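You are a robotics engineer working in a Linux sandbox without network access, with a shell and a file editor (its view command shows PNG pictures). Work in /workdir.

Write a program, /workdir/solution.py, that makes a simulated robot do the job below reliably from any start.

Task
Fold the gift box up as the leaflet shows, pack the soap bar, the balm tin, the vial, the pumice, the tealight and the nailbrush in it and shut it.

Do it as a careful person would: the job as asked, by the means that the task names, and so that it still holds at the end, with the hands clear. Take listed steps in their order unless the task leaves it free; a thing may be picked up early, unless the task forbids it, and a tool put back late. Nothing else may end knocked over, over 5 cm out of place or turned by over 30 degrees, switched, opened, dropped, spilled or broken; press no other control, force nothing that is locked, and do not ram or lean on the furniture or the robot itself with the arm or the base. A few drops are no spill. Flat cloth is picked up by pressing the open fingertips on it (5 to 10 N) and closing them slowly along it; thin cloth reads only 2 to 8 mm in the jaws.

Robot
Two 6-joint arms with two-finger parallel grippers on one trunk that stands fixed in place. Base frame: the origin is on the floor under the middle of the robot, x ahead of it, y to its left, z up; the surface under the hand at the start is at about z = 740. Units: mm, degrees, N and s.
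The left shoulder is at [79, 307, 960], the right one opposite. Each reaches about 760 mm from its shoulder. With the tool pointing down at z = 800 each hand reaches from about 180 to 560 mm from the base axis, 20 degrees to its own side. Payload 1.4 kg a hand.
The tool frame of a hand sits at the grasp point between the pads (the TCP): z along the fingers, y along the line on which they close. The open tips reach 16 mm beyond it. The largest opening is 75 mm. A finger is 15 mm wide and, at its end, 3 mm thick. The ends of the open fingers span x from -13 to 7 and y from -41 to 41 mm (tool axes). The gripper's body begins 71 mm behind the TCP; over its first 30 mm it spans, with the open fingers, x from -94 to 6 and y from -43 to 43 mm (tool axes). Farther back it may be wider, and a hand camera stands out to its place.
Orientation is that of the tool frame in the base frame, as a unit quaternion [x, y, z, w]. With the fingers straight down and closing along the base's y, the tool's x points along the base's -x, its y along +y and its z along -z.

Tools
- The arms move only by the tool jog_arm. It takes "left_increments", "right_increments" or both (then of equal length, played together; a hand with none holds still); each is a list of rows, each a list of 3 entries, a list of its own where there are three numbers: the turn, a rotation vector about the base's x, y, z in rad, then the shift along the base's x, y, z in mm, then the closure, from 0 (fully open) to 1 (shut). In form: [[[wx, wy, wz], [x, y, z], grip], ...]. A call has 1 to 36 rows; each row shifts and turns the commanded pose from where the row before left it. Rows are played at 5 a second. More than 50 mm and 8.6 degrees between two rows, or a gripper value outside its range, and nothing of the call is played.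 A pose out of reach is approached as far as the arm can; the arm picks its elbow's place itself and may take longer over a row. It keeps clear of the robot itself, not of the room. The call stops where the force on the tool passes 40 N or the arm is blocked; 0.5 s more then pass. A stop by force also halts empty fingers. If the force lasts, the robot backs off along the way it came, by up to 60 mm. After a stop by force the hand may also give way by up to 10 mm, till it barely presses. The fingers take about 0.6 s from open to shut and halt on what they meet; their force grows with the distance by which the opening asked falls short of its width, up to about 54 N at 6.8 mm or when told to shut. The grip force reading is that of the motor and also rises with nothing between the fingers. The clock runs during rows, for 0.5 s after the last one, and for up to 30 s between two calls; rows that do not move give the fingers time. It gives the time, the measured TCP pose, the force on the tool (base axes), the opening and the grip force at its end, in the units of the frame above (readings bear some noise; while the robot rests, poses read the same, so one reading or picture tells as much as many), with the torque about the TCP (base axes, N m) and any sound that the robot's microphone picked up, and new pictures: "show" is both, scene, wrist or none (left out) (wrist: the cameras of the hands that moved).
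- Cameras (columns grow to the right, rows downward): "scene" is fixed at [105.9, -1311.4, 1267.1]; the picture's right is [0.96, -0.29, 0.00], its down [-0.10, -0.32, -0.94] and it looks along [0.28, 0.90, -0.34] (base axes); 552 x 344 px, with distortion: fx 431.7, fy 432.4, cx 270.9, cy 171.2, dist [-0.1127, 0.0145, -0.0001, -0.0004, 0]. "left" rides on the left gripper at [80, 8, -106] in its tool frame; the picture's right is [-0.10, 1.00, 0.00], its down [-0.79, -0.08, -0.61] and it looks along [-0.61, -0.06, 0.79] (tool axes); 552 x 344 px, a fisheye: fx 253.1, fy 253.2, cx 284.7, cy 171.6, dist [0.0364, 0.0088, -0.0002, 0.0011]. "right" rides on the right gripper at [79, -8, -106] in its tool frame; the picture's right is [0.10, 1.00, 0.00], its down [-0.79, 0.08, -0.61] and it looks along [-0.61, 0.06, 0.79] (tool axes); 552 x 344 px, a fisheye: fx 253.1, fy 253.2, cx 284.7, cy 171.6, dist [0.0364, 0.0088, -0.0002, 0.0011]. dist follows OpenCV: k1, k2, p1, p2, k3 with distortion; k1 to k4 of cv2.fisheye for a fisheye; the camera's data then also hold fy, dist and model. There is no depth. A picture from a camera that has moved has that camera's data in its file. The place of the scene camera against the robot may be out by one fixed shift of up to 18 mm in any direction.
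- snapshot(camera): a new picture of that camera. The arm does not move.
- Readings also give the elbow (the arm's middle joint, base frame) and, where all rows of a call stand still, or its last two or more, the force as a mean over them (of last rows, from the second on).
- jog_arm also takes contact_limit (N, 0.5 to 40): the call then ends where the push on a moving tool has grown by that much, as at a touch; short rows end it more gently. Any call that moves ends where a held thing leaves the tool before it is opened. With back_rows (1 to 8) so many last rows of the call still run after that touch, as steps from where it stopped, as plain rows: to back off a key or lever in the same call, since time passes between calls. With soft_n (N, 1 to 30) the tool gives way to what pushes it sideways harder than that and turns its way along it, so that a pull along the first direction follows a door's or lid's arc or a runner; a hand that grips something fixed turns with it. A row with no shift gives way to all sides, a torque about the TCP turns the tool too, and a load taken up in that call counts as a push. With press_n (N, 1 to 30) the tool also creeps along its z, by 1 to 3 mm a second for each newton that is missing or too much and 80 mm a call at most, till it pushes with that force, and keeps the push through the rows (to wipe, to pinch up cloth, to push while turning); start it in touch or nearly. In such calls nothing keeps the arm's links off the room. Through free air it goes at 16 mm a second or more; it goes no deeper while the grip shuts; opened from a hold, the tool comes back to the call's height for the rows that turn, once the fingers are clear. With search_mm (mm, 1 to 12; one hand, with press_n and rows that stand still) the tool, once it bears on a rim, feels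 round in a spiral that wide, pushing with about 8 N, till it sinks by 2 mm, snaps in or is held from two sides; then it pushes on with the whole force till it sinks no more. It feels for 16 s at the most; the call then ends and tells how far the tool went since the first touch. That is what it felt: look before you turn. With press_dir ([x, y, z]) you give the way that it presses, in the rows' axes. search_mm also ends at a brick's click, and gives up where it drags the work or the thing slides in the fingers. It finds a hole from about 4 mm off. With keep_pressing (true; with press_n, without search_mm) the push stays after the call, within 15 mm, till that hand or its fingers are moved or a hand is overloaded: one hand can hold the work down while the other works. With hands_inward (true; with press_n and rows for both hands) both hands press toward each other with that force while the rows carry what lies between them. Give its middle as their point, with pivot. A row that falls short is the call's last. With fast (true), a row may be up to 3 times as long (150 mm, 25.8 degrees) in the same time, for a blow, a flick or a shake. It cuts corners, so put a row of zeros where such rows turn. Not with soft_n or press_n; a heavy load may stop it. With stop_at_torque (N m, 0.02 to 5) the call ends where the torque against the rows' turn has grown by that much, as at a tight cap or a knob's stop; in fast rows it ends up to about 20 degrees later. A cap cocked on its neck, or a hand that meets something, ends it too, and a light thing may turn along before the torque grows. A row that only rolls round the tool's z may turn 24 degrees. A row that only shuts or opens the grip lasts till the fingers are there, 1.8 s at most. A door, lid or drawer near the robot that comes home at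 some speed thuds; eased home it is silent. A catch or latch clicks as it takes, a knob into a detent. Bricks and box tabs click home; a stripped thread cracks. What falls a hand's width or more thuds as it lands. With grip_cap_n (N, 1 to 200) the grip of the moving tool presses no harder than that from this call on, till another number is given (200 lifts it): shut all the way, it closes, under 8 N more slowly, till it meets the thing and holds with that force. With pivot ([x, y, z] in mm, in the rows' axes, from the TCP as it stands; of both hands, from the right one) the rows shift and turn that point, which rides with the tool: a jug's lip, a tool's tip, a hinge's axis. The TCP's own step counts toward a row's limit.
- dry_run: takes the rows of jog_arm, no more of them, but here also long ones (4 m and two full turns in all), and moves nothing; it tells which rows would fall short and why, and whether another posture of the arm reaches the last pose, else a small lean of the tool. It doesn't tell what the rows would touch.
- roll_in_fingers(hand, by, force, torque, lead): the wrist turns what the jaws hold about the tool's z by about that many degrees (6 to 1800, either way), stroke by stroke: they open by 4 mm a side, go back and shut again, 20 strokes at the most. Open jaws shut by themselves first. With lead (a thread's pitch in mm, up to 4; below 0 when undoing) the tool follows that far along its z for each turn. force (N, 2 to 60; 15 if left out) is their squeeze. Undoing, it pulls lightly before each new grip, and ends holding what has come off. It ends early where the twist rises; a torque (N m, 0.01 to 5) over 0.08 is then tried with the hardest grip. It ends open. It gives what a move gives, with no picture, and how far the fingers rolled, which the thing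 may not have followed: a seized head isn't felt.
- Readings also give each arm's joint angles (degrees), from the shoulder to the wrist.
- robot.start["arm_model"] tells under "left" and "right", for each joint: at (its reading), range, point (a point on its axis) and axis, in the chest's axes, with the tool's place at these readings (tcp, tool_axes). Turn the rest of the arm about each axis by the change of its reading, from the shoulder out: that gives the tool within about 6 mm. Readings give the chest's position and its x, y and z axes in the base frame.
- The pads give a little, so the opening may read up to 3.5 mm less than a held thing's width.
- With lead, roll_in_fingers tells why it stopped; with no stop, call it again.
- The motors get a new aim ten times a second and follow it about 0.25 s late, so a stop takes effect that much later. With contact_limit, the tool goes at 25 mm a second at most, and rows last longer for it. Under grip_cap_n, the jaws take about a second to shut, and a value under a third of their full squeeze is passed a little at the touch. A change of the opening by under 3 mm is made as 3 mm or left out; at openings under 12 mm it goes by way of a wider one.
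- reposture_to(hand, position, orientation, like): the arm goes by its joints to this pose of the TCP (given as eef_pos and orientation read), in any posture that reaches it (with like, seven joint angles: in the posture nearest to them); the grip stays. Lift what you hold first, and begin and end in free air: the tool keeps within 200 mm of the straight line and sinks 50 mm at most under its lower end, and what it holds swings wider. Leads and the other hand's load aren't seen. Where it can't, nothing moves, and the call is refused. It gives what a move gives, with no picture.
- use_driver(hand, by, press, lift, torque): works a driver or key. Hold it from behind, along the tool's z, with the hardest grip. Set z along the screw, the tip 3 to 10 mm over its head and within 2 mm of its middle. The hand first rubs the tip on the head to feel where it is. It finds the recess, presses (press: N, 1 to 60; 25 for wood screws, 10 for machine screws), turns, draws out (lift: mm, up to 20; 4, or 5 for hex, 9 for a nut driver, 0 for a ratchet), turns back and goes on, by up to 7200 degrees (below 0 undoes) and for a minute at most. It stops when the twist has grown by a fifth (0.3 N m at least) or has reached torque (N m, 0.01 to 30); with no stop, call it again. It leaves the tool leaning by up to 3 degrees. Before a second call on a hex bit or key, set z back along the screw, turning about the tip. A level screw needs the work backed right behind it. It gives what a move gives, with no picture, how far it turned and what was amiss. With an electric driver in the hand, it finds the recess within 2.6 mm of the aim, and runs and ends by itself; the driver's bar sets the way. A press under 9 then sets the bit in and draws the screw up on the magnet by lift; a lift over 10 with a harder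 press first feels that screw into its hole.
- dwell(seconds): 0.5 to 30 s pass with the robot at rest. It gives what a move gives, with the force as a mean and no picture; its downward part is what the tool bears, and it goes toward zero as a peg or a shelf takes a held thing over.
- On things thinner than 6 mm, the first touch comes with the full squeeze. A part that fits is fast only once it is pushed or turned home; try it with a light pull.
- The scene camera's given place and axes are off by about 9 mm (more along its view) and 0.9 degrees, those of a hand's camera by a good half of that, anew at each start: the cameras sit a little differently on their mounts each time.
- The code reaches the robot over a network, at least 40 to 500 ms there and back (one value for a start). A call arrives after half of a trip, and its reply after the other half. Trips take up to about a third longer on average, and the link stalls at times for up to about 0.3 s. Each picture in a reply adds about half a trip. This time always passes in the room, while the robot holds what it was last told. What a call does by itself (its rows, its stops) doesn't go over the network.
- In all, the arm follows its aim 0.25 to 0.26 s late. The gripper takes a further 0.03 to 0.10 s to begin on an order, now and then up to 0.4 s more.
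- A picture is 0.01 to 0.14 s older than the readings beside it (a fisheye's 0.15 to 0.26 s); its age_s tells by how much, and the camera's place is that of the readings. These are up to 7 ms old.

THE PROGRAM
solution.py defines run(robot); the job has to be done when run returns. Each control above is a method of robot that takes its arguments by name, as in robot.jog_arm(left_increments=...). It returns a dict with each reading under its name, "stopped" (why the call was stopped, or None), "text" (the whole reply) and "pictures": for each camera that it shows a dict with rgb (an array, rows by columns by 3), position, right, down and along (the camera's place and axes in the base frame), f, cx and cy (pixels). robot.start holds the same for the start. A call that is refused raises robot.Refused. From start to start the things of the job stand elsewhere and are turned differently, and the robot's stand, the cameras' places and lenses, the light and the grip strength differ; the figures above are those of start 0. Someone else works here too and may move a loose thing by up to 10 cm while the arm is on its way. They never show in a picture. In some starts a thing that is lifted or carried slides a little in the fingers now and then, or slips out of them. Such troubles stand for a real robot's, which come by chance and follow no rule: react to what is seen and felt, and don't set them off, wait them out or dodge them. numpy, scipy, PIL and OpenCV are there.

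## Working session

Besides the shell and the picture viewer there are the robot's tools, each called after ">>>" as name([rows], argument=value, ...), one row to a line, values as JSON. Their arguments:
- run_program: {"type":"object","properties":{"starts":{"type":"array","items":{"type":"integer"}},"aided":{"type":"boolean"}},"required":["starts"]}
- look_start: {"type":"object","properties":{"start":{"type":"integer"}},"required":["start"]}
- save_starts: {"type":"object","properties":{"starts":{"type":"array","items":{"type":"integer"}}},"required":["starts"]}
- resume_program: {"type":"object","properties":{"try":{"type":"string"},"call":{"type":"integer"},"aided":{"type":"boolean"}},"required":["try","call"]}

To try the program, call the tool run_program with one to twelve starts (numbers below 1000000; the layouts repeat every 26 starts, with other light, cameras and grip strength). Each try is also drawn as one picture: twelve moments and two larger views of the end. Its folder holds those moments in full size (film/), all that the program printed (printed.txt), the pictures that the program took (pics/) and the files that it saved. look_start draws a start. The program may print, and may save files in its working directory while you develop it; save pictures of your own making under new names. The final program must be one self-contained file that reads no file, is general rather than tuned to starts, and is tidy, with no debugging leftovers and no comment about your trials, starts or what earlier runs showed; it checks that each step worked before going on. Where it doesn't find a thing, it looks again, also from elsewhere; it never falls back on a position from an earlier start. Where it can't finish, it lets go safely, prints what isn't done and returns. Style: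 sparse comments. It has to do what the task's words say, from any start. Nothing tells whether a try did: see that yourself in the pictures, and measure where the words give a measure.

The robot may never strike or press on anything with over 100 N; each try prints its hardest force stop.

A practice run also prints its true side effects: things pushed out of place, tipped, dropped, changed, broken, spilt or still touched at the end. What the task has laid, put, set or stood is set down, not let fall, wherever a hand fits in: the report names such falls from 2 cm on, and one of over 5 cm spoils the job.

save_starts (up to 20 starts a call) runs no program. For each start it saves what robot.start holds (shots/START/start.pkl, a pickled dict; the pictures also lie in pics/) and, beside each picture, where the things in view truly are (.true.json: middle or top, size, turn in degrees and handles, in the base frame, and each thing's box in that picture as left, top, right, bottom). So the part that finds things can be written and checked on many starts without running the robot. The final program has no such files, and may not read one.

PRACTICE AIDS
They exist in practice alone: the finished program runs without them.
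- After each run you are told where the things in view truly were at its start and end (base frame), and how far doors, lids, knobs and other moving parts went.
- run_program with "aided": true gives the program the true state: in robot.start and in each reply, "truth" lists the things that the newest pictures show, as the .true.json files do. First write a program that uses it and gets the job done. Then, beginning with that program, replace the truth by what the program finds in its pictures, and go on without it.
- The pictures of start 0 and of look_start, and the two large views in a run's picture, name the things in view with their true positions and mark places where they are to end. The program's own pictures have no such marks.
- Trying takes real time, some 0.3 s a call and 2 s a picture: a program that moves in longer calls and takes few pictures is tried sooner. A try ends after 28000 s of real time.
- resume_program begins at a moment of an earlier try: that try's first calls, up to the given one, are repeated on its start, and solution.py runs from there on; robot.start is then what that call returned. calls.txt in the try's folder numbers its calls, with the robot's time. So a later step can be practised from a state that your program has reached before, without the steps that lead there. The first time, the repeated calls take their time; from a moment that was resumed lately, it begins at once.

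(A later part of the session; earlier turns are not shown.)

```bash
cd /workdir; cat src/a_geom.py src/b_arm.py src/c_box.py; sed -n 60,150p src/g_look.py
```

```text
import re
from collections import namedtuple
from contextlib import suppress
from copy import copy
from functools import lru_cache, partial
from itertools import chain, islice

import cv2
import numpy as np
from scipy import ndimage
from scipy.spatial.distance import cdist
from scipy.spatial.transform import Rotation

# ---------------------------------------------------------------- geometry

TABLE = 740.0
DOWN = np.diag([-1.0, 1.0, -1.0])
HANDS = ("left", "right")


class Trouble(Exception):
    """A step that could not be done."""


def vec(*a):
    return np.array(a, float)


def unit(v):
    return v / (np.linalg.norm(v, axis=-1, keepdims=True) + 1e-12)


def skew(a):
    return np.array([[0, -a[2], a[1]], [a[2], 0, -a[0]], [-a[1], a[0], 0]])


def turn(axis, deg):
    k, t = skew(axis), np.radians(deg)
    return np.eye(3) + np.sin(t) * k + (1 - np.cos(t)) * k @ k


def spin(v):
    """Rotation matrix of a rotation vector in degrees."""
    n = np.linalg.norm(v)
    return turn(v / n, n) if n > 1e-9 else np.eye(3)


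def spin_of(R):
    return np.degrees(Rotation.from_matrix(R).as_rotvec())


def rx(deg):
    return turn((1, 0, 0), deg)


def ry(deg):
    return turn((0, 1, 0), deg)


def rz(deg):
    return turn((0, 0, 1), deg)


def sin(deg):
    return np.sin(np.radians(deg))


def cos(deg):
    return np.cos(np.radians(deg))


def heading(v):
    return np.degrees(np.arctan2(v[1], v[0]))


def wrap(deg, period=360):
    return (deg + period / 2) % period - period / 2


def slopes(f, x, step=1e-3):
    y = f(x)
    return np.array([(f(x + step * e) - y) / step for e in np.eye(len(x))]).T


def sample(img, uv):
    return ndimage.map_coordinates(img, [uv[..., 1], uv[..., 0]], order=1, mode="nearest")


class Picture:
    """A hand camera's picture with its fisheye lens; points are given in the camera's axes."""

    def __init__(self, data, rgb, white):
        self.rgb, self.white = rgb, white
        self.k = np.asarray(data["dist"], float)
        self.f = vec(data["f"], data["fy"])
        self.c = vec(data["cx"], data["cy"])
        self.size = vec(*self.rgb.shape[1::-1])

    def stretch(self, t):
        k = self.k
        return 1 + t ** 2 * (k[0] + t ** 2 * (k[1] + t ** 2 * (k[2] + t ** 2 * k[3])))

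    def pixels(self, X):
        r = np.hypot(X[..., 0], X[..., 1]) + 1e-9
        t = np.arctan2(r, X[..., 2])
        return X[..., :2] * (t * self.stretch(t) / r)[..., None] * self.f + self.c

    def holds(self, uv, rim=4):
        inside = np.all((uv > rim) & (uv < self.size - 1 - rim), axis=-1)
        return inside & (np.linalg.norm(uv - self.c, axis=-1) < 285 - rim)


# ---------------------------------------------------------------- arms

WORK = vec(380, 0, TABLE)
# What differs between an arm's readings and its true pose: joint zeros, sag of the wrist,
# turn and shift of its foot, turn and shift of its camera.
ARM_SPREAD = np.r_[0.5, 1.2, 1.2, 3.5, 1.5, 3.0, 0.1, 0.2, [0.9] * 3, [9.0] * 3, [0.4] * 3, [6.0] * 3]
BACKLASH = vec(0.1, 0, 0, 0, 0.07, 0.04)
FRICTION = vec(0.15, 0.3, 0.25, 0.25, 0.28, 0.2)
STIFFNESS = vec(80, 80, 80, 10, 10, 10)
# An arm that trails its command by much more than this counts as blocked.
LONGEST_LEAD, LONGEST_WRIST_LEAD = 88, vec(7.4, 8.4)


class Arm:
    def __init__(self, name, start):
        model, chest = start["arm_model"][name], np.array(start["chest position"])
        self.name, self.side = name, 1 if name == "left" else -1
        self.used = [i for i, a in enumerate(model["axis"]) if np.linalg.norm(a) > 0.5]
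        self.zero = np.array(model["at"])[self.used]
        self.low, self.high = np.array(model["range"])[self.used].T
        self.points = np.array(model["point"])[self.used] + chest
        self.axes = unit(np.array(model["axis"])[self.used])
        self.p0 = np.array(start[name + "_eef_pos"], float)
        self.R0 = Rotation.from_matrix(np.array(model["tool_axes"]).T).as_matrix()
        self.cross = [(skew(a), skew(a) @ skew(a)) for a in self.axes]
        along = unit(vec(-0.6093, -0.0596 * self.side, 0.7907))
        right = unit(np.cross(np.cross(along, vec(-0.0975 * self.side, 0.9952, 0)), along))
        self.mount = vec(79.7, 7.8 * self.side, -106.5), np.array([right, np.cross(along, right), along]).T
        self.errors = np.zeros(len(ARM_SPREAD))
        self.q, self.trend = self.zero.copy(), np.zeros(6)
        self.goal, self.trim, self.bias = self.q.copy(), np.zeros(6), np.zeros(6)
        self.sent = self.chain(self.q)[:2]
        self.grip, self.width, self.exit, self.hold, self.load = 0.0, 75.0, [], None, np.zeros((0, 4))

    def chain(self, q):
        """Tool pose, joint points and joint axes as the readings have them."""
        R, t, points, axes = np.eye(3), np.zeros(3), np.zeros((6, 3)), np.zeros((6, 3))
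        angles = np.radians(q - self.zero)
        for j, (k, kk) in enumerate(self.cross):
            points[j], axes[j] = R @ self.points[j] + t, R @ self.axes[j]
            R = R @ (np.eye(3) + np.sin(angles[j]) * k + (1 - np.cos(angles[j])) * kk)
            t = points[j] - R @ self.points[j]
        return R @ self.p0 + t, R @ self.R0, points, axes

    def true_chain(self, q, errors=None):
        e = self.errors if errors is None else errors
        p, R, points, axes = self.chain(q)
        lever = p + R @ (-40, 0, -100) - points[3:5]
        load = 0.011 * (lever[:, 0] * axes[3:5, 1] - lever[:, 1] * axes[3:5, 0])
        q = q + e[:6]
        q[3:5] += (0.2 + e[6:8]) * load
        p, R, points, axes = self.chain(q)
        Q = spin(e[8:11])
        shift = WORK - Q @ WORK + e[11:14]
        return Q @ p + shift, Q @ R, points @ Q.T + shift, axes @ Q.T

    def pose(self, errors=None, q=None):
        return self.true_chain(self.q - BACKLASH * self.trend if q is None else q, errors)[:2]

    def camera_on_tool(self, e):
        return self.mount[0] + e[3:], spin(e[:3]) @ self.mount[1]

    def camera(self, errors=None, q=None):
        e = self.errors if errors is None else errors
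        (p, R), (mp, mR) = self.pose(e, q), self.camera_on_tool(e[14:])
        return p + R @ mp, R @ mR

    def room(self, q):
        return min((q - self.low).min(), (self.high - q).min(), q[2] - 24, 65 - abs(q[4] - 90))

    def solve(self, p, R, q=None, chain=None):
        """Joint angles for a true pose and their least distance from a limit (below 0: no reach)."""
        if q is None:
            out = heading(p - self.points[0])
            roll = wrap(heading(-R[:, 0]) - out)
            q = vec(out * self.axes[0][2], 30, 95, 35, 90, 0)
            q[5] = np.clip(roll * np.sign(self.chain(q)[3][5, 2]), -110, 110)
        for _ in range(30):
            pp, RR, points, axes = (chain or self.true_chain)(q)
            miss = np.r_[p - pp, 3.5 * spin_of(R @ RR.T)]
            if miss @ miss < 0.01:
                return q, self.room(q)
            J = np.vstack([np.radians(np.cross(axes, pp - points)).T, 3.5 * axes.T])
            step = J.T @ np.linalg.solve(J @ J.T + 0.01 * np.eye(6), miss)
            q = q + step * min(1, 25 / np.abs(step).max())
        return q, -100.0

    def strain(self, q, point, push):
        """How far the joints' aims must lead for a point of the tool to push with that force."""
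        p, R, points, axes = self.true_chain(q)
        levers = np.cross(axes, p + R @ point - points)
        lead = levers @ push / 1000 / STIFFNESS
        return np.degrees(lead) / max(1, np.linalg.norm(lead @ levers) / LONGEST_LEAD, *np.degrees(abs(lead[3:5])) / LONGEST_WRIST_LEAD)

    def pushing(self, point):
        """The force that the joints' lag tells at a point of the tool."""
        p, R, points, axes = self.true_chain(self.q)
        torque = np.radians(self.goal + self.bias + self.trim - FRICTION * self.trend - self.q) * STIFFNESS
        weight = 1 / (FRICTION * STIFFNESS)
        return np.linalg.lstsq(weight[:, None] * np.cross(axes, p + R @ point - points) / 1000, weight * torque, rcond=None)[0]

    def row_to(self, q, grip, bias):
        """The row that leads on to joint angles, ahead of them by the bias and by what friction holds back."""
        self.trim = np.clip(self.trim + q - self.goal, np.minimum(self.trim, -FRICTION), np.maximum(self.trim, FRICTION))
        self.goal, self.grip, self.bias = q, grip, bias
        p, R = self.chain(q + self.trim + bias)[:2]
        w, shift = spin_of(R @ self.sent[1].T), p - self.sent[0]
        w, shift = np.array([w, shift]) / max(1, np.linalg.norm(w) / 8.5, np.linalg.norm(shift) / 49)
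        self.sent = self.sent[0] + shift, spin(w) @ self.sent[1]
        return [np.radians(w).tolist(), shift.tolist(), float(grip)]

    def read(self, reply):
        q = np.array(reply[self.name + "_joint angles"], float)[self.used]
        p, _, points, axes = self.chain(q)
        J = np.radians(np.cross(axes, p - points)).T
        q = q + J.T @ np.linalg.solve(J @ J.T + 25 * np.eye(3), np.array(reply[self.name + "_eef_pos"]) - p)
        self.trend = np.clip(self.trend + (q - self.q) / 0.15, -1, 1)
        self.q, self.width = q, reply[self.name + "_grip_width"]


# ---------------------------------------------------------------- the box
# Box frame: origin on the table under the middle of the floor, u toward the lid, v to the left.

CARD = 3.0


def mirrored(half):
    return half + [(u, -v) for u, v in half[::-1]]


def make_panels():
    """name: (parent, point on the crease, axis that folds it up, outline when flat)."""
    panels = {
        "floor": (None, (0, 0), (1, 0), mirrored([(-76.6, 106.4), (76.6, 106.4)])),
        "front": ("floor", (-76.6, 0), (0, 1), mirrored([(-125.7, 108.3), (-76.6, 108.3)])),
        "top": ("front", (-125.7, 0), (0, 1), mirrored([(-132.4, 104), (-125.7, 104)])),
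        "inner": ("top", (-132.4, 0), (0, 1), mirrored(
            [(-180.5, 41), (-183.4, 43), (-183.4, 74), (-180.5, 76), (-180.5, 101.2), (-132.4, 104)])),
        "back": ("floor", (76.6, 0), (0, -1), mirrored([(76.6, 106.4), (126, 106.4)])),
        "lid": ("back", (126, 0), (0, -1), mirrored([(126, 101.7), (269.5, 101.7)])),
        "flap": ("lid", (269.5, 0), (0, -1), mirrored([(269.5, 97.2), (310.7, 85)])),
    }
    for s, tag in ((1, "L"), (-1, "R")):
        for name, parent, point, axis, outline in (
            ("side", "floor", (0, 106.4), (s, 0), [(-73.2, 106.4), (-73.2, 155.8), (73.2, 155.8), (73.2, 106.4)]),
            ("fear", "side" + tag, (-73.2, 0), (0, 1),
             [(-133.6, 109.7), (-133.6, 144), (-113.7, 153.9), (-73.2, 153.9), (-73.2, 109.7)]),
            ("bear", "side" + tag, (73.2, 0), (0, -1),
             [(73.2, 109.7), (73.2, 153.8), (111, 153.8), (131, 143.7), (131, 109.7)]),
            ("wing", "lid", (0, 101.7), (s, 0),
             [(133.5, 101.7), (134.3, 107.4), (140.4, 118.7), (152.1, 128.6), (165.7, 136.7), (179, 142.9),
              (247.8, 142.9), (263.6, 101.7)]),
        ):
            panels[name + tag] = (parent, (point[0], s * point[1]), axis, [(u, s * v) for u, v in outline][::s])
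    return {n: (p, vec(*pt, CARD / 2), vec(*ax, 0), np.array(o, float)) for n, (p, pt, ax, o) in panels.items()}


PANELS = make_panels()
CREASES = list(PANELS)[1:]
FLAT = dict.fromkeys(CREASES, 0.0)


def fold_frames(angles):
    """For each panel the (R, t) that takes its flat place to its folded one."""
    return frames_at(*(angles[name] for name in CREASES))


@lru_cache(maxsize=256)
def frames_at(*angles):
    frames = {"floor": (np.eye(3), np.zeros(3))}
    for name, angle in zip(CREASES, angles):
        parent, point, axis, _ = PANELS[name]
        (R, t), Q = frames[parent], turn(axis, angle)
        frames[name] = R @ Q, t + R @ (point - Q @ point)
    return frames


def on_panel(angles, name, u, v, w=CARD / 2):
    R, t = fold_frames(angles)[name]
    return R @ vec(u, v, w) + t


def hull_lines(outline):
    hull = cv2.convexHull(outline.astype(np.float32))[:, 0].astype(float)
    along = unit(np.roll(hull, -1, 0) - hull)
    out = np.c_[along[:, 1], -along[:, 0]]
    return out, (hull * out).sum(1)


HULLS = {name: hull_lines(panel[3]) for name, panel in PANELS.items()}


def outside(name, uv):
    """How far flat points lie outside a panel's hull."""
    out, reach = HULLS[name]
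    return (uv @ out.T - reach).max(-1)
        total, count = 0.0, 1e-6
        for arm, q, pic in self.shots:
            rgb, shown = from_above(pic, arm.camera(q=q), GRID, z)
            vote = judge(rgb, pic) * shown
            total, count = total + vote, count + np.abs(vote)
        return total / count

    def view_aim(self, arm, target, far, yaw, pitch, lean=0.0):
        """An aim from which the hand's camera has a point of the box frame in the clear part of its picture."""
        out = heading(self.to_world(target)[0] - arm.points[0]) - self.box[2]
        R = rz(out) @ ry(-pitch) @ rx(-arm.side * lean) @ rz(yaw) @ DOWN
        return Aim(target - far * R @ arm.mount[1] @ unit(vec(0, -0.3, 1)), R, arm.mount[0], 0.0)

    def view(self, arm, target, far, yaw, pitch, lean=0, shun=()):
        """The possible view that is nearest to the one asked for, and its yaw."""
        def aims(far, yaw, pitch, lean):
            aim = self.view_aim(arm, target, far, yaw, pitch, lean)
            if any(abs(yaw - y) < 40 for y in shun) or aim.at[2] - target[2] < 0.55 * far:
                return []
            fingers = self.fingers(aim)
            return [aim] if min(self.gap_to_box(fingers, self.angles), self.gap_to_room(fingers)) > 25 else []

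        other = self.other(arm)
        views = by_cost((far + vec(-40, 0, 60), far, 0.3), (range(-105, 106, 35), yaw, 0.4), (range(-15, 46, 15), pitch, 1),
                        (np.unique([0, lean / 2, lean]), lean, 1.2))
        view = self.choose(arm, views, aims, enough=20, avoid=self.balls(other) if other.exit else None)
        return aims(*view)[0], view[1]

    def find_box(self):
        """Look over the table till the box is seen."""
        self.shots, frames = [], fold_frames(self.angles)
        outlines = [(flat @ frames[name][0].T + frames[name][1])[:, :2] for name, flat in BORDERS.items()]
        for inward, lift, pitch in ((38, 10, 0), (15, 0, 10), (55, 0, 20)):
            for arm in self.arms.values():
                self.learn_mount(arm, self.photograph(arm, vec(inward, lift, 85, 95 - lift - pitch, 90, 0)))
                self.photograph(arm, vec(inward - 45, lift, 85, 90 - lift - pitch, 90, 0))
            votes = self.votes(lambda rgb, pic: is_card(rgb) - 1.0 * is_ground(rgb))
            share, box = best_match(votes, outlines, range(-90, 91, 5))
            if share > 0.45:
                self.box = box
                self.forget_box(12, 3)
                return
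        raise Trouble("the box is not to be seen")

    def calibrate(self):
        """Learn each arm's errors from views of the flat blank."""
        for arm in self.arms.values():
            s, good, bad = arm.side, 0, 0
            for u, v, far, yaw, pitch, lean in BLANK_VIEWS * 2:
                pic = self.photograph(arm, self.view(arm, vec(u, s * v, 0), far, s * yaw, pitch, lean)[0])
                self.learn_mount(arm, pic)
                good, bad = (good + 1, 0) if self.see_box(arm, pic) else (good, bad + 1)
                self.saw(arm, pic, {})
                if good == len(BLANK_VIEWS):
                    break
                if bad == 2:
                    self.find_box()
            else:
                raise Trouble(f"the {arm.name} hand's camera does not make out the flat box")

    def look(self, arm, target, loose, far):
        """Find the box's place and its loose creases (name: spread), from another side if need be."""
        if not self.other(arm).exit:
            self.park(self.other(arm))
        tried, (mm, deg) = [], (35, 9) if self.upset else (10, 4)
        for attempt in range(5):
            if attempt == 3:
                self.find_box()
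                self.park(self.other(arm))
                tried, mm, deg = [], 20, 6
            aim, yaw = self.view(arm, target, far, -35 * arm.side, 0, shun=tried)
            pic, before, fits = self.photograph(arm, aim), self.belief, []
            tried.append(yaw)
            for afresh in (False, True):
                if afresh:
                    self.glimpse_box(arm, pic, loose, mm, deg)
                self.forget_box(6, 2)
                fit = self.see_box(arm, pic, {name: 4 for name in loose})
                if fit and fit["share"] > 0.7 - 0.06 * attempt:
                    fits.append((fit["count"] * fit["share"], fit, self.belief))
                self.belief = before
            if fits:
                _, self.last_fit, self.belief = max(fits, key=lambda f: f[0])
            self.saw(arm, pic, loose)
            if fits:
                self.upset = False
                return self.last_fit
        raise Trouble("the box does not look as it should")

    def saw(self, *a):
        pass
```

```bash
cd /workdir; sed -n 276,296p src/h_fold.py; for s in 336 315 329 312 320; do echo "=== $s"; awk '/===== 10/,0' runs/078_start$s/log.txt | cut -c1-220 | head -48; done
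```

```text
            return R, np.sign(R[0, 1])

        def raising(a, f, v, lean_u, lean_v, gap=0):
            (R, inward), shape = axes(lean_u * max(0, 1 - a / 90), lean_v), self.shape(front=a)
            at = on_panel(shape, "inner", -180.5, v, 0.5) - (gap, 0, 0)
            return Aim(at, R, vec(-0.5, inward * 5.3, 3), SHUT, f * vec(cos(15), 0, sin(15)), shape)

        def jaws(outer, inner, w, push, v, lean_u, lean_v):
            R, inward = axes(0, lean_v)
            width = max(0, inner - outer)
            return Aim(vec(inner, v, w), R, low_corner(R, inward * (width / 2 + 1e-3)), closure(width), push)

        def rolling(a, f, *option):
            top = np.clip(a - 12, a / 2, 90)
            shape = self.shape(front=90, top=top, inner=a - top)
            Q, t = fold_frames(shape)["inner"]
            u, _, w = Q @ vec(-166, 0, 0) + t - (np.interp(a, (80, 100), (3, 0)), 0, 0)
            return jaws(np.interp(a, (30, 75), (-82, -89)), u, w, f * vec(max(0, Q[0, 2]), 0, Q[2, 2]), *option)._replace(shape=shape)

        start = self.angles["front"]

=== 336
===== 10 shut the lid
 plan right [30, 15] None 22
 plan left [0, -30, 55] None 11
hold front t1369 c519 l tip[-77,33,17] lag[-3,3,-4] P[-0.2,2.1,0.9] w8.6 box[352.0,-42.0,-6.0] 
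on t1374 c522 r tip[223,-30,128] lag[0,-0,-1] P[-0.1,0.2,-0.7] w59.7 
drawn t1381 c523 r tip[40,-29,184] lag[-3,1,-7] P[0.2,-0.2,-1.8] w59.9 lid=24
over t1398 c528 r tip[-35,-28,100] lag[-0,2,1] P[-0.3,-0.0,-1.3] w59.7 box[352.0,-43.0,-7.0] top=87 lid=65
pinched t1401 c530 r tip[-42,-29,97] lag[-7,1,-3] P[1.4,-0.0,-1.8] w16.3 box[355.0,-44.0,-6.0] flap=93 lid=71
low t1405 c532 r tip[-44,-31,88] lag[-2,-1,12] P[5.5,0.7,-9.0] w17.5 box[357.0,-44.0,-6.0] flap=83 lid=78
over t1412 c535 r tip[-39,-30,98] lag[-4,-0,-1] P[0.6,0.1,-1.9] w59.7 box[359.0,-44.0,-6.0] flap=77 lid=71
pinched t1416 c537 r tip[-39,-30,98] lag[-5,0,-2] P[0.6,-0.1,-1.4] w19.8 
low t1420 c539 r tip[-48,-31,73] lag[-6,-1,-2] P[1.4,0.1,-1.8] w19.8 box[360.0,-44.0,-6.0] flap=67 lid=80
170 2.5 -2 t1422 c540 r tip[-46,-31,72] lag[-3,-1,-2] P[-0.1,0.0,-1.7] w33.8 flap=65
171 2.5 -1 t1423 c541 r tip[-44,-30,71] lag[-1,-0,-1] P[-0.1,0.2,-2.5] w59.7 
176 3 2 t1425 c542 r tip[-45,-30,63] lag[-0,-0,2] P[0.4,0.0,-4.2] w59.7 flap=50 lid=84
180 5 5 t1427 c543 r tip[-45,-30,58] lag[-0,0,5] P[1.0,-0.0,-8.0] w59.7 flap=33 lid=86
180 14 0 t1429 c544 r tip[-46,-31,53] lag[-1,-1,0] P[0.4,-0.0,-14.4] w59.9 flap=5 lid=88
off t1446 c546 r tip[-41,-28,116] lag[0,2,1] P[-0.2,0.4,-0.7] w59.7 box[360.0,-45.0,-6.0] flap=25 lid=69
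 saw 549 right 357,-49,-5 d-5.4,-3.9,1.1 n254 0.84 back=51±0.9 lid=54±1.0(53)
TROUBLE there is no place on the table where the hands have room t1450 c549 box[362.0,-45.0,-6.0] lid=53 bearR=88
 saw 552 right 357,-48,-5 d-5.5,-3.1,1.0 n264 0.87 back=51±0.8(52) lid=54±0.9(53)
TROUBLE there is no place on the table where the hands have room t1464 c552 back=52
 saw 555 right 356,-47,-5 d-6.5,-1.9,0.9 n217 0.73 back=53±1.5 lid=55±1.6(55)
TROUBLE there is no place on the table where the hands have room t1480 c555 flap=28 lid=55
 saw 558 right 355,-47,-5 d-7.0,-2.0,1.1 n222 0.75 back=54±1.3 lid=54±1.5(55)
Traceback (most recent call last):
  File "solution.py", line 2413, in run
    STEPS[names[k]](c); dump(c, f'{k:02d}')
    ~~~~~~~~~~~~~~~^^^
  File "solution.py", line 2252, in shut
    self.repeat(partial(self.where_room, 340, self.with_either(Job.shut_lid), self.look_at_lid, 4),
    ~~~~~~~~~~~^^^^^^^^^^^^^^^^^^^^^^^^^^^^^^^^^^^^^^^^^^^^^^^^^^^^^^^^^^^^^^^^^^^^^^^^^^^^^^^^^^^^
  File "solution.py", line 2173, in repeat
    raise trouble or Trouble("it did not come out as it should")
  File "solution.py", line 2158, in attempt
    act()
    ~~~^^
  File "solution.py", line 2193, in where_room
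    step, moved = self.make_room(x, steps, enough, slack)
                  ~~~~~~~~~~~~~~^^^^^^^^^^^^^^^^^^^^^^^^^
  File "solution.py", line 1659, in make_room
    raise Trouble("there is no place on the table where the hands have room")
<run_path>.Trouble: there is no place on the table where the hands have room

=== 315
===== 10 shut the lid
 plan left [30, 15] None 22
 plan right [0, -45, 45] None 14
hold front t1351 c544 r tip[-75,-51,16] lag[-2,-6,-6] P[-0.7,0.1,-0.6] w8.8 box[337.0,-3.0,-2.0] 
on t1356 c547 l tip[223,31,128] lag[2,1,-3] P[-1.1,0.0,0.4] w59.6 
drawn t1363 c548 l tip[41,34,173] lag[-6,4,-18] P[-2.2,0.5,0.9] w59.6 lid=26
over t1380 c553 l tip[-34,31,100] lag[1,1,0] P[-1.0,-0.2,-1.1] w59.6 box[328.0,-1.0,0.0] lid=63
pinched t1384 c555 l tip[-11,29,125] lag[23,-1,26] P[-1.1,-1.4,-10.8] w38.4 box[326.0,-3.0,2.0] flap=120 lid=53
over t1387 c557 l tip[-27,27,107] lag[7,-3,8] P[-0.9,-0.1,-3.6] w60.4 box[321.0,-4.0,3.0] flap=88 lid=55
   >> 558 stopped in row 4 (left hand): the held thing left the tool; the commanded pose is now the measured one
   >> 559 stopped (left hand): the held thing left the tool; the commanded pose is now the measured one
pinched t1393 c561 l tip[-21,28,117] lag[14,-2,17] P[-0.8,-0.5,-8.2] w18.8 flap=156
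low t1397 c563 l tip[-29,28,95] lag[14,-2,19] P[-0.4,-0.2,-7.6] w19.6 box[325.0,-4.0,3.0] flap=155 lid=69
   >> 564 stopped in row 7 (left hand): the held thing left the tool; the commanded pose is now the measured one
over t1405 c568 l tip[-36,29,97] lag[-2,-1,-3] P[-0.8,0.1,-0.4] w59.6 box[321.0,-4.0,3.0] flap=93 lid=63
pinched t1408 c570 l tip[-31,31,107] lag[3,1,8] P[-0.1,-0.4,-6.2] w24.8 flap=142
low t1412 c572 l tip[-34,31,91] lag[9,1,16] P[0.9,-0.5,-8.1] w21.2 box[329.0,-5.0,2.0] flap=146 lid=72
TROUBLE the flap catches on the front wall t1417 c574 box[328.0,-4.0,2.0] flap=93 lid=64
 saw 580 left 330,0,2 d2.9,4.5,0.4 n283 0.90 back=42±0.8(46) lid=41±0.9(37)
 plan left [-20, -10] None 12
hold sideL t1448 c584 l tip[-20,106,18] lag[-0,-0,0] P[-0.1,0.3,0.3] w2.0 box[328.0,-3.0,2.0] 
hold sideR t1448 c584 r tip[-21,-107,16] lag[-1,-0,-2] P[-0.2,-0.5,2.0] w2.0 
 saw 593 right 341,-2,-0 d2.9,3.0,0.8 n250 0.89 back=44±0.8 lid=38±0.9(37)
 plan right [30, 15] None 21
 plan left [0, -30, 55] None 4
hold front t1477 c597 l tip[-69,29,20] lag[3,-1,-1] P[-0.7,1.5,1.3] w8.4 box[340.0,-5.0,-1.0] top=79 lid=37
on t1482 c600 r tip[134,-31,177] lag[1,-1,-2] P[-0.8,-0.1,-0.0] w60.0 inner=102 lid=38
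drawn t1487 c601 r tip[8,-33,161] lag[-4,-3,-12] P[-0.0,-0.1,-0.6] w60.0 lid=55
over t1502 c606 r tip[-38,-32,97] lag[-3,-2,-3] P[-0.3,0.2,-0.8] w60.0 box[341.0,-6.0,-5.0] lid=68
pinched t1505 c608 r tip[-40,-32,95] lag[-5,-2,-5] P[-0.3,0.0,0.1] w16.8 box[342.0,-6.0,-5.0] flap=106
low t1509 c610 r tip[-47,-31,70] lag[-5,-1,-5] P[0.2,-0.1,-0.3] w16.8 box[342.0,-6.0,-4.0] lid=81
170 2.5 -2 t1511 c611 r tip[-46,-31,71] lag[-3,-1,-2] P[-0.4,-0.1,-1.7] w33.6 box[342.0,-6.0,-5.0] flap=96
171 2.5 -2 t1513 c612 r tip[-45,-30,69] lag[-2,-0,-2] P[-0.5,0.1,-1.9] w60.4 
176 3 -2 t1514 c613 r tip[-46,-30,59] lag[-1,-0,-2] P[-0.6,0.0,-1.3] w60.4 flap=94 lid=86
180 5 -4 t1516 c614 r tip[-46,-30,48] lag[-1,0,-4] P[-0.6,-0.2,-2.1] w60.8 lid=91
180 14 -9 t1518 c615 r tip[-48,-31,44] lag[-3,-1,-9] P[-1.2,-0.0,-8.8] w60.8 lid=92
off t1535 c617 r tip[-42,-28,114] lag[-0,2,-1] P[-0.6,0.3,0.5] w60.4 lid=70
 saw 620 right 341,-2,-0 d-1.1,4.0,4.8 n144 0.67 back=90±1.8(52) lid=90±1.3(56)
 saw 623 right 341,-2,-0 d-1.1,4.0,4.8 n49 0.34 back=90±2.8 lid=90±2.8(56)
 saw 626 right 347,-2,-4 d5.0,3.9,1.1 n288 0.82 back=49±0.5(52) lid=59±0.5(56)
TROUBLE there is no place on the table where the hands have room t1553 c626 lid=56 back=52
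 saw 629 right 344,-3,-4 d1.7,3.0,0.8 n250 0.88 back=49±1.1 lid=57±1.2(56)
TROUBLE there is no place on the table where the hands have room t1566 c629 
 saw 632 right 343,-3,-4 d1.0,3.5,0.8 n252 0.86 back=49±1.0 lid=58±1.0(56)
Traceback (most recent call last):
  File "solution.py", line 2413, in run
    STEPS[names[k]](c); dump(c, f'{k:02d}')
    ~~~~~~~~~~~~~~~^^^
=== 329
===== 10 shut the lid
 plan right [30, 15] None 21
 plan left [0, -30, 55] None 10
hold front t1311 c533 l tip[-68,30,22] lag[4,0,0] P[-0.8,0.5,0.1] w8.6 box[356.0,-10.0,1.0] z742.0 tilt1 
on t1316 c536 r tip[225,-30,133] lag[5,0,2] P[-1.2,-0.2,-0.1] w60.2 box[357.0,-10.0,0.0] 
drawn t1323 c537 r tip[41,-30,182] lag[-3,0,-8] P[-1.0,-0.6,-1.4] w60.2 box[356.0,-10.0,0.0] lid=24
over t1339 c542 r tip[-35,-29,99] lag[-0,1,-1] P[-1.0,-0.1,-0.7] w60.2 box[352.0,-13.0,-1.0] top=80 lid=67
pinched t1342 c544 r tip[-41,-31,96] lag[-6,-1,-4] P[0.5,0.1,-0.2] w17.6 box[354.0,-12.0,-1.0] flap=92 lid=70
low t1346 c546 r tip[-42,-32,89] lag[0,-2,13] P[4.3,0.9,-8.4] w18.6 box[356.0,-13.0,0.0] flap=85 lid=78
over t1351 c549 r tip[-37,-31,97] lag[-3,-1,-3] P[-1.0,-0.1,0.2] w59.7 box[358.0,-13.0,0.0] flap=77 lid=69
pinched t1355 c551 r tip[-39,-30,96] lag[-4,-0,-4] P[-0.1,-0.0,-0.4] w17.0 
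low t1359 c553 r tip[-47,-32,73] lag[-5,-2,-3] P[0.8,0.2,-1.2] w17.0 flap=64 lid=81
170 2.5 -4 t1360 c554 r tip[-44,-31,70] lag[-2,-1,-4] P[-1.1,-0.0,-0.2] w33.9 box[359.0,-13.0,0.0] flap=62
171 2.5 -2 t1362 c555 r tip[-42,-30,69] lag[2,0,-2] P[-0.9,0.2,-1.5] w60.2 
176 3 2 t1364 c556 r tip[-42,-30,63] lag[2,0,2] P[-0.6,0.3,-2.7] w60.2 flap=48 lid=84
180 5 6 t1365 c557 r tip[-43,-30,58] lag[2,-0,6] P[0.3,0.2,-7.0] w60.2 flap=33 lid=86
180 14 2 t1367 c558 r tip[-43,-31,54] lag[1,-1,2] P[-0.0,0.2,-15.0] w60.2 flap=11 lid=88
off t1384 c560 r tip[-40,-29,114] lag[2,1,-1] P[-1.1,0.5,0.7] w60.2 flap=31 lid=70
 saw 563 right 357,-8,0 d-3.4,5.3,0.3 n268 0.86 back=46±1.1 lid=58±1.1(53)
TROUBLE there is no place on the table where the hands have room t1388 c563 box[360.0,-13.0,0.0] lid=53 bearR=88
 saw 566 right 357,-8,0 d-3.1,5.3,0.3 n272 0.89 back=45±0.9 lid=60±1.0(53)
 plan left [0, -10] None 2
hold sideL t1433 c573 l tip[-2,86,48] lag[-2,-21,30] P[5.0,-1.5,-27.9] w0.0 box[372.0,-36.0,-2.0] sideR=92
TROUBLE the left hand does not feel the card between its fingers t1433 c573 
 saw 583 right 357,-8,0 d-15.1,14.3,1.3 n167 0.50 back=45±1.3 lid=60±1.8(50)
 saw 586 right 357,-8,0 d-15.1,14.3,1.3 n145 0.54 back=45±2.7(39) lid=60±3.0(50)
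 saw 589 right 357,-8,0 d-15.1,14.3,1.3 n115 0.48 back=45±1.2 lid=60±1.6(50)
 saw 605 right 368,-17,-1 d-3.7,5.1,-0.2 n201 0.61 back=38±1.1 lid=50±1.3(50)
TROUBLE there is no place on the table where the hands have room t1494 c605 box[372.0,-22.0,-1.0] flap=46 lid=50 sideR=90 wingL=84
 saw 608 right 370,-16,-1 d-2.0,5.6,-0.0 n257 0.84 back=35±1.0(39) lid=53±1.1(50)
Traceback (most recent call last):
  File "solution.py", line 2413, in run
    STEPS[names[k]](c); dump(c, f'{k:02d}')
    ~~~~~~~~~~~~~~~^^^
  File "solution.py", line 2252, in shut
    self.repeat(partial(self.where_room, 340, self.with_either(Job.shut_lid), self.look_at_lid, 4),
    ~~~~~~~~~~~^^^^^^^^^^^^^^^^^^^^^^^^^^^^^^^^^^^^^^^^^^^^^^^^^^^^^^^^^^^^^^^^^^^^^^^^^^^^^^^^^^^^
  File "solution.py", line 2173, in repeat
    raise trouble or Trouble("it did not come out as it should")
  File "solution.py", line 2158, in attempt
    act()
    ~~~^^
  File "solution.py", line 2193, in where_room
    step, moved = self.make_room(x, steps, enough, slack)
                  ~~~~~~~~~~~~~~^^^^^^^^^^^^^^^^^^^^^^^^^
  File "solution.py", line 1659, in make_room
=== 312
===== 10 shut the lid
 plan left [30, 15] None 20
 plan right [0, -45, 45] None 12
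hold front t1286 c555 r tip[-75,-48,19] lag[-1,-3,-2] P[-0.7,-0.9,0.2] w8.7 box[344.0,0.0,-5.0] 
on t1290 c558 l tip[232,28,117] lag[3,-2,-2] P[-2.0,0.3,0.3] w59.8 
drawn t1297 c559 l tip[45,29,182] lag[-2,-1,-9] P[-0.4,0.4,-2.8] w59.8 lid=36
over t1314 c564 l tip[-34,28,98] lag[0,-2,-1] P[-0.9,0.5,-2.0] w60.1 box[335.0,2.0,-3.0] flap=75 lid=64
pinched t1318 c566 l tip[-33,24,99] lag[2,-6,-1] P[-1.0,0.7,-1.0] w24.2 box[336.0,-1.0,-1.0] flap=141
low t1322 c568 l tip[-37,26,81] lag[5,-4,5] P[0.7,0.4,-5.5] w19.8 flap=149 lid=78
170 2.5 -5 t1323 c569 l tip[-43,26,68] lag[-0,-4,-5] P[-1.9,0.9,0.3] w34.7 flap=108 lid=81
171 2.5 -7 t1325 c570 l tip[-43,28,65] lag[-0,-2,-7] P[-1.2,0.1,0.6] w60.5 box[337.0,-1.0,-1.0] flap=96 lid=82
176 3 -6 t1327 c571 l tip[-44,27,55] lag[1,-3,-6] P[-0.8,0.5,-0.3] w60.5 flap=92 lid=88
180 5 -6 t1328 c572 l tip[-45,27,46] lag[0,-3,-6] P[-0.7,0.5,-2.3] w60.5 flap=88 lid=92
180 14 -7 t1330 c573 l tip[-45,27,45] lag[-0,-3,-7] P[-0.9,0.4,-10.3] w60.5 
off t1347 c575 l tip[-43,28,110] lag[-2,-2,-5] P[-1.0,-0.2,2.0] w60.5 box[336.0,-1.0,-1.0] 
 saw 578 left 336,1,-1 d0.4,1.5,-0.3 n207 0.81 back=89±0.6(90) lid=88±0.7(92)
CHECKPOINT 10 call 578
cpu 2 angles front=90 top=90 inner=90 back=89 lid=88 flap=78 sideL=89 fearL=90 bearL=89 wingL=87 sideR=89 fearR=90 bearR=86 wingR=87
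=== 320
===== 10 shut the lid
 plan right [30, 15] None 21
 plan left [0, -45, 45] None 13
hold front t1228 c522 l tip[-74,46,20] lag[-0,1,-1] P[-0.4,-0.5,-2.8] w8.7 box[342.0,-29.0,1.0] 
on t1233 c525 r tip[228,-30,125] lag[1,0,1] P[0.4,0.3,-1.1] w59.7 
drawn t1240 c526 r tip[41,-29,183] lag[-3,1,-7] P[0.2,-0.1,-2.0] w59.7 lid=29
over t1256 c531 r tip[-34,-28,101] lag[0,2,2] P[0.2,0.3,-2.0] w59.7 box[336.0,-31.0,-1.0] lid=64
pinched t1259 c533 r tip[-40,-28,98] lag[-5,2,-2] P[1.3,0.0,-1.9] w18.3 box[338.0,-31.0,-1.0] flap=128 lid=68
low t1263 c535 r tip[-46,-29,73] lag[-3,1,-2] P[1.3,0.1,-1.7] w18.3 lid=83
170 2.5 -1 t1264 c536 r tip[-43,-28,73] lag[-1,2,-1] P[0.2,0.1,-2.6] w33.9 box[339.0,-31.0,0.0] flap=93
171 2.5 1 t1266 c537 r tip[-40,-28,72] lag[3,2,1] P[-0.5,0.2,-3.0] w59.7 
176 3 -1 t1268 c538 r tip[-43,-29,59] lag[2,1,-1] P[-0.1,-0.1,-2.9] w59.7 lid=87
180 5 -4 t1269 c539 r tip[-45,-29,49] lag[0,1,-4] P[-0.0,-0.1,-3.9] w59.7 flap=89 lid=91
180 14 -7 t1271 c540 r tip[-47,-29,46] lag[-2,1,-7] P[-0.3,-0.2,-11.3] w60.0 
off t1288 c542 r tip[-41,-28,116] lag[1,2,1] P[-0.2,0.4,-0.6] w59.7 
 saw 545 right 342,-31,-0 d2.8,-0.4,-0.3 n211 0.83 back=90±0.6(90) lid=88±0.7(92)
CHECKPOINT 10 call 545
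cpu 3 angles front=89 top=90 inner=90 back=90 lid=88 flap=81 sideL=89 fearL=90 bearL=87 wingL=87 sideR=89 fearR=90 bearR=90 wingR=87
```

```bash
cd /workdir; awk '/===== 4/,0' runs/078_start317/log.txt | cut -c1-230 | head -70; for s in 312 320 321 328; do awk '/===== 4/,/===== 5/' runs/078_start$s/log.txt | cut -c1-200 | sed -n '2,18p'; echo; done
```

```text
===== 4 roll the wall over the ears
 plan right [-59, 0, 0] [20, 45, -40, 0, 30] 11
   joints [-11.7, -0.2, 0.0, 90.6, 74.7, 90.3, 0.1] [63.0, 18.0, 0.0, 115.0, 44.7, 90.7, -25.1] 44.8 0.0
   >> 248 right hand out of reach, approached as far as the arm can: row 6 (row 6: the arm would meet the robot's body; short by 14.0 mm and 1.0 degrees)
front up t562 c255 r tip[-80,-59,93] lag[3,0,1] P[1.0,0.4,0.2] w0.0 box[378.0,-5.0,-1.0] sideL=85 inner=4 top=5 front=85
rolling t567 c256 r tip[-34,-58,44] lag[3,1,0] P[-0.5,-0.0,-4.1] w51.6 fearR=94 sideL=89 top=88 inner=12 front=90 sideR=89
rolled w44.3 t573 c260 r tip[-55,-59,1] lag[1,0,-7] P[-0.9,0.2,0.2] w44.3 fearR=90 sideL=91 inner=38 top=98 sideR=91
   >> 261 stopped in row 5 (right hand): the held thing left the tool; the commanded pose is now the measured one
closing w30.8 t577 c264 r tip[-61,-59,2] lag[1,0,-5] P[-0.8,-0.1,0.9] w30.8 inner=57 front=89
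   >> 265 stopped in row 3 (right hand): the held thing left the tool; the commanded pose is now the measured one
   >> 267 stopped (right hand): the held thing left the tool; the commanded pose is now the measured one
closing w21.3 t582 c268 r tip[-63,-59,3] lag[5,0,-4] P[-1.3,0.4,0.1] w21.3 box[380.0,-5.0,-1.0] inner=84 top=82
pinched w8.9 t584 c269 r tip[-68,-60,3] lag[5,-1,-4] P[-1.1,0.5,2.6] w8.9 box[381.0,-7.0,-1.0] inner=105 top=75
   joints [22.9, 15.7, 0.0, 115.1, 20.2, 58.0, 25.9] [50.1, 36.7, 0.0, 108.7, 32.2, 91.2, -39.4] 0.0 8.9
   >> 272 left hand out of reach, approached as far as the arm can: row 11 (row 11: the arm would meet the other arm; short by 33.0 mm and 5.0 degrees)
TROUBLE the left hand fell short of where it was sent t592 c273 fearL=90
   >> 274 the right forearm leant on something, up to 5 N
   joints [22.4, 15.2, 0.0, 114.9, 21.4, 59.1, 25.3] [50.0, 36.7, 0.0, 108.7, 32.2, 91.2, -39.4] 15.9 8.9
   >> 275 left hand out of reach, approached as far as the arm can: row 2 (row 2: the arm would meet the other arm; short by 8.0 mm and 0.0 degrees)
 saw 284 right 375,-6,-1 d-4.0,-0.1,-0.0 n274 0.81 front=90±0.6(90)
 plan right [-59, -10, 0] [45, 60, -60, 0, 30] 16
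   >> 289 heard: click, click
front up t624 c290 r tip[-69,-53,1] lag[5,6,11] P[2.4,-0.2,-6.5] w0.0 box[359.0,-11.0,-1.0] bearL=65 inner=99 top=80 sideL=89
rolling t633 c292 r tip[-32,-57,36] lag[6,2,-7] P[-2.2,0.2,-0.2] w52.7 box[358.0,-11.0,-1.0] 
rolled w43.2 t639 c296 r tip[-50,-58,2] lag[7,1,-6] P[-1.5,0.2,0.5] w43.2 box[358.0,-11.0,-2.0] 
closing w31.9 t641 c297 r tip[-54,-58,2] lag[8,1,-5] P[-1.9,0.3,0.9] w31.9 
closing w19.2 t643 c298 r tip[-61,-58,2] lag[7,1,-5] P[-1.8,0.5,0.8] w19.2 
pinched w0.0 t646 c299 r tip[-69,-61,2] lag[5,-2,-5] P[-1.3,0.5,3.1] w0.0 
TROUBLE the right hand does not feel the doubled wall between its fingers t646 c299 
 saw 309 right 353,-8,-3 d-1.0,-0.9,-0.6 n270 0.83 front=89±0.7(90)
 plan right [-59, -10, 0] [45, 60, -60, 0, 30] 16
front up t678 c315 r tip[-67,-54,1] lag[7,5,11] P[1.6,0.3,-7.7] w0.0 box[337.0,-11.0,-4.0] 
rolling t688 c317 r tip[-31,-57,36] lag[6,2,-7] P[-2.3,0.3,0.1] w50.5 
rolled w42.7 t693 c321 r tip[-50,-56,3] lag[7,3,-5] P[-1.6,0.1,0.4] w42.7 
closing w32.4 t694 c322 r tip[-53,-57,2] lag[9,2,-5] P[-1.7,0.7,0.8] w32.4 
closing w20.0 t696 c323 r tip[-60,-57,2] lag[9,2,-5] P[-1.9,0.5,1.1] w20.0 
pinched w0.0 t699 c324 r tip[-66,-57,3] lag[8,2,-4] P[-1.8,0.5,2.6] w0.0 
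TROUBLE the right hand does not feel the doubled wall between its fingers t699 c324 
 saw 334 right 325,-10,-4 d-6.6,-1.3,-0.4 n197 0.91 front=94±0.4(90)
 plan left [0, -10] None 12
hold sideL t738 c341 l tip[-2,109,16] lag[-2,2,-2] P[-0.4,-0.1,1.9] w2.2 box[331.0,-11.0,-4.0] sideR=88 bearL=69
hold sideR t738 c341 r tip[2,-105,18] lag[2,2,-0] P[-0.1,0.6,-0.2] w2.2 
 saw 351 right 375,-2,-0 d-6.0,-0.2,-0.1 n189 0.86 front=93±0.5(90)
 plan right [-59, -10, 12] [20, 45, -40, 0, 20] 12
front up t773 c357 r tip[-68,-49,2] lag[6,8,12] P[2.8,1.5,-8.7] w0.0 box[359.0,-7.0,-2.0] 
rolling t782 c359 r tip[-32,-58,36] lag[5,1,-8] P[-2.2,-0.0,1.1] w50.5 
rolled w44.3 t788 c363 r tip[-50,-52,3] lag[6,0,-6] P[-1.7,0.4,0.6] w44.3 
closing w32.1 t790 c364 r tip[-55,-52,3] lag[7,0,-5] P[-1.9,0.7,0.7] w32.1 
closing w19.7 t792 c365 r tip[-60,-51,3] lag[8,1,-5] P[-1.5,0.4,1.1] w19.7 
pinched w0.0 t794 c366 r tip[-66,-51,4] lag[7,1,-5] P[-1.1,0.1,3.0] w0.0 
TROUBLE the right hand does not feel the doubled wall between its fingers t794 c366 
 saw 376 right 355,-7,-2 d-1.4,0.1,0.5 n204 0.86 front=90±0.6(90)
Traceback (most recent call last):
  File "solution.py", line 2413, in run
    STEPS[names[k]](c); dump(c, f'{k:02d}')
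    ~~~~~~~~~~~~~~~^^^
  File "solution.py", line 2225, in fold_front
    self.repeat(partial(self.where_room, 385, self.with_either(Job.roll_front), partial(self.look_at_tray, front=5)), lambda failed: not failed,
    ~~~~~~~~~~~^^^^^^^^^^^^^^^^^^^^^^^^^^^^^^^^^^^^^^^^^^^^^^^^^^^^^^^^^^^^^^^^^^^^^^^^^^^^^^^^^^^^^^^^^^^^^^^^^^^^^^^^^^^^^^^^^^^^^^^^^^^^^^^^^
  File "solution.py", line 2173, in repeat
    raise trouble or Trouble("it did not come out as it should")
  File "solution.py", line 2158, in attempt
    act()
    ~~~^^
  File "solution.py", line 2196, in where_room
    step(self)
    ~~~~^^^^^^
  File "solution.py", line 2199, in <lambda>
 plan right [-59, 0, 0] [20, 45, -40, 15, 20] 13
front up t540 c233 r tip[-81,-58,94] lag[2,1,1] P[1.3,0.1,-0.1] w0.0 box[375.0,-43.0,-6.0] sideL=86 inner=4 top=5 front=85
rolling t544 c234 r tip[-35,-58,42] lag[2,1,-1] P[-0.5,-0.0,-3.2] w52.1 fearR=94 top=90 sideL=89 inner=12 front=91 sideR=89
   >> 237 stopped in row 4 (right hand): the held thing left the tool; the commanded pose is now the measured one
   >> 239 stopped (right hand): the held thing left the tool; the commanded pose is now the measured one
rolled w44.0 t553 c240 r tip[-52,-57,6] lag[4,2,-2] P[-1.0,-0.1,-3.9] w44.0 box[379.0,-44.0,-6.0] z744.0 tilt1 fearR=90 inner=39 front=88 top=97
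   >> 241 stopped in row 5 (right hand): the held thing left the tool; the commanded pose is now the measured one
closing w31.9 t558 c244 r tip[-55,-56,8] lag[7,3,1] P[-0.7,-0.2,-2.5] w31.9 box[383.0,-43.0,-6.0] inner=54
closing w22.6 t560 c245 r tip[-60,-56,8] lag[9,3,1] P[-1.4,-0.1,-1.3] w22.6 inner=71 top=91
pinched w8.7 t563 c246 r tip[-66,-57,9] lag[8,2,2] P[-0.3,0.1,-1.4] w8.7 front=90 inner=110 top=70
pressed t574 c251 l tip[-73,83,53] lag[-2,3,1] P[0.3,-1.2,-15.2] w0.0 box[382.0,-43.0,-6.0] z743.0 tilt1 inner=108 top=72
eased w8.7 t576 c252 l tip[-73,83,53] lag[-2,3,1] P[0.3,-1.2,-15.2] w0.0 box[382.0,-43.0,-6.0] z743.0 tilt1 
   >> 253 heard: click, click
eased w15.8 t578 c253 l tip[-72,83,52] lag[-1,3,-0] P[0.1,-1.1,-14.8] w0.0 inner=96 top=83
open t580 c254 l tip[-72,83,52] lag[-1,3,-0] P[0.1,-1.1,-14.8] w0.0 

 plan right [-59, -10, 0] [20, 45, -40, 15, 20] 13
   joints [-11.6, 0.2, 0.0, 89.3, 75.5, 90.1, 0.5] [61.1, 12.9, 0.0, 124.2, 42.3, 95.7, -29.1] 44.7 0.0
   >> 238 right hand out of reach, approached as far as the arm can: row 6 (row 6: the arm would meet the robot's body; short by 7.0 mm and 1.0 degrees)
front up t572 c245 r tip[-80,-60,94] lag[3,-1,1] P[1.3,0.3,0.4] w0.0 box[374.0,-34.0,0.0] sideL=86 inner=4 top=5 front=86
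rolling t576 c246 r tip[-35,-58,44] lag[2,1,0] P[-0.3,0.0,-4.3] w51.6 fearR=94 top=89 inner=12 sideL=89 front=91
rolled w43.5 t582 c250 r tip[-58,-58,2] lag[-1,1,-6] P[-0.7,0.0,1.0] w43.5 fearR=90 inner=39 top=98 sideR=90
closing w32.1 t584 c251 r tip[-63,-58,3] lag[-1,1,-4] P[-0.4,-0.2,0.7] w32.1 inner=56
   >> 252 stopped in row 7 (right hand): the held thing left the tool; the commanded pose is now the measured one
closing w20.1 t589 c254 r tip[-72,-60,3] lag[-4,-1,-4] P[0.3,-0.1,0.2] w20.1 inner=106 top=70
pinched w8.7 t591 c255 r tip[-74,-59,4] lag[-1,0,-3] P[-0.3,0.1,2.2] w8.7 inner=111
pressed t605 c262 l tip[-72,82,54] lag[-1,2,2] P[0.0,-1.4,-16.3] w0.0 box[374.0,-35.0,0.0] 
eased w8.7 t607 c263 l tip[-72,82,54] lag[-1,2,2] P[0.0,-1.4,-16.2] w0.0 
eased w15.6 t609 c264 l tip[-73,82,54] lag[-1,2,2] P[0.1,-1.4,-16.5] w0.0 inner=108
eased w8.7 t612 c265 l tip[-72,82,53] lag[-1,2,1] P[0.1,-1.3,-16.4] w0.0 top=72
eased w8.7 t614 c266 l tip[-72,82,53] lag[-1,2,1] P[0.1,-1.3,-16.4] w0.0 
   >> 267 heard: click, click
eased w15.6 t615 c267 l tip[-72,82,52] lag[-1,2,0] P[-0.0,-1.0,-15.9] w0.0 inner=94 top=85 sideR=89

 plan right [-59, 22, 0] [20, 45, -40, 0, 30] 11
   joints [-11.7, -0.6, 0.0, 90.9, 74.3, 90.4, 0.5] [49.7, 15.0, 0.0, 118.8, 51.0, 77.6, -28.5] 44.9 0.0
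   >> 235 right hand out of reach, approached as far as the arm can: row 6 (row 6: the arm would meet the robot's body; short by 28.0 mm and 2.0 degrees)
front up t584 c242 r tip[-78,-58,95] lag[4,1,3] P[1.4,0.1,-2.6] w0.0 box[369.0,-73.0,-8.0] inner=5 top=6 front=85
rolling t588 c243 r tip[-33,-57,45] lag[4,2,1] P[-0.8,0.1,-4.3] w51.0 box[369.0,-74.0,-8.0] fearR=90 sideL=89 top=87 inner=12 front=90 fearL=94
rolled w42.8 t594 c247 r tip[-56,-58,1] lag[1,1,-7] P[-0.9,0.0,2.2] w42.8 sideL=91 inner=40 top=98 sideR=90 fearL=90
   >> 248 stopped in row 5 (right hand): the held thing left the tool; the commanded pose is now the measured one
closing w30.9 t599 c251 r tip[-62,-58,2] lag[0,1,-5] P[-0.4,-0.4,1.6] w30.9 inner=57 front=89
   >> 252 stopped in row 7 (right hand): the held thing left the tool; the commanded pose is now the measured one
closing w20.4 t603 c254 r tip[-67,-58,2] lag[1,1,-5] P[-0.7,0.2,1.4] w20.4 inner=88 top=80
pinched w8.8 t606 c255 r tip[-71,-59,2] lag[2,0,-5] P[-0.2,-0.0,3.8] w8.8 box[370.0,-74.0,-8.0] inner=110 top=70
pressed t620 c263 l tip[-73,83,54] lag[-1,3,2] P[-0.0,-1.7,-15.8] w0.0 box[369.0,-74.0,-8.0] 
eased w8.8 t622 c264 l tip[-73,83,54] lag[-1,3,2] P[0.0,-1.6,-16.1] w0.0 box[369.0,-75.0,-8.0] inner=108 top=72
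   >> 265 heard: click, click
eased w15.6 t624 c265 l tip[-73,83,52] lag[-1,3,0] P[-0.1,-1.2,-15.5] w0.0 inner=93 top=86
open t625 c266 l tip[-73,83,52] lag[-1,3,0] P[-0.1,-1.2,-15.5] w0.0 
 saw 272 right 366,-75,-9 d-2.7,-0.1,-1.1 n283 0.86 front=90±0.6(89)

 plan right [-59, -10, 12] [20, 45, -40, 0, 30] 11
   joints [-12.2, 0.0, 0.0, 90.0, 75.2, 90.0, -0.5] [59.6, 8.6, 0.0, 129.5, 30.5, 88.5, -34.5] 44.8 0.0
   >> 244 right hand out of reach, approached as far as the arm can: row 6 (row 6: the arm would meet the robot's body; short by 4.0 mm and 0.0 degrees)
front up t596 c251 r tip[-79,-58,94] lag[4,-2,1] P[1.1,0.4,0.3] w0.0 box[378.0,-3.0,0.0] inner=4 top=5 front=85
rolling t600 c252 r tip[-35,-61,43] lag[2,-2,-1] P[-0.6,0.2,-4.4] w50.8 box[379.0,-3.0,1.0] fearR=94 sideL=89 top=91 inner=12 front=91 sideR=89 fearL=94
rolled w43.2 t607 c256 r tip[-54,-53,5] lag[2,-1,-5] P[-0.9,0.2,-0.5] w43.2 fearR=90 inner=42 front=88 top=96 fearL=90
   >> 257 stopped in row 5 (right hand): the held thing left the tool; the commanded pose is now the measured one
closing w32.0 t612 c260 r tip[-60,-54,3] lag[3,-1,-5] P[-1.3,-0.1,1.7] w32.0 inner=56
   >> 261 stopped in row 7 (right hand): the held thing left the tool; the commanded pose is now the measured one
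closing w20.2 t616 c263 r tip[-70,-54,4] lag[-2,-2,-5] P[-0.2,0.0,0.9] w20.2 box[379.0,-4.0,1.0] inner=103 top=71
pinched w8.5 t618 c264 r tip[-70,-53,4] lag[3,-1,-4] P[-0.8,-0.0,2.8] w8.5 front=90 inner=110
pressed t629 c269 l tip[-73,84,51] lag[-2,4,-1] P[0.0,-0.4,-19.5] w0.0 box[378.0,-4.0,0.0] 
   >> 270 heard: click, click
eased w9.2 t631 c270 l tip[-73,84,50] lag[-2,4,-2] P[0.0,-0.1,-18.7] w0.0 inner=98 top=82
eased w16.2 t633 c271 l tip[-73,84,49] lag[-2,4,-3] P[0.0,0.0,-18.5] w0.0 inner=93 top=86
open t635 c272 l tip[-73,84,49] lag[-2,4,-3] P[0.0,0.0,-18.5] w0.0 
 saw 278 right 373,-5,0 d-5.0,-1.0,0.3 n203 1.00 front=90±0.6(89)
```

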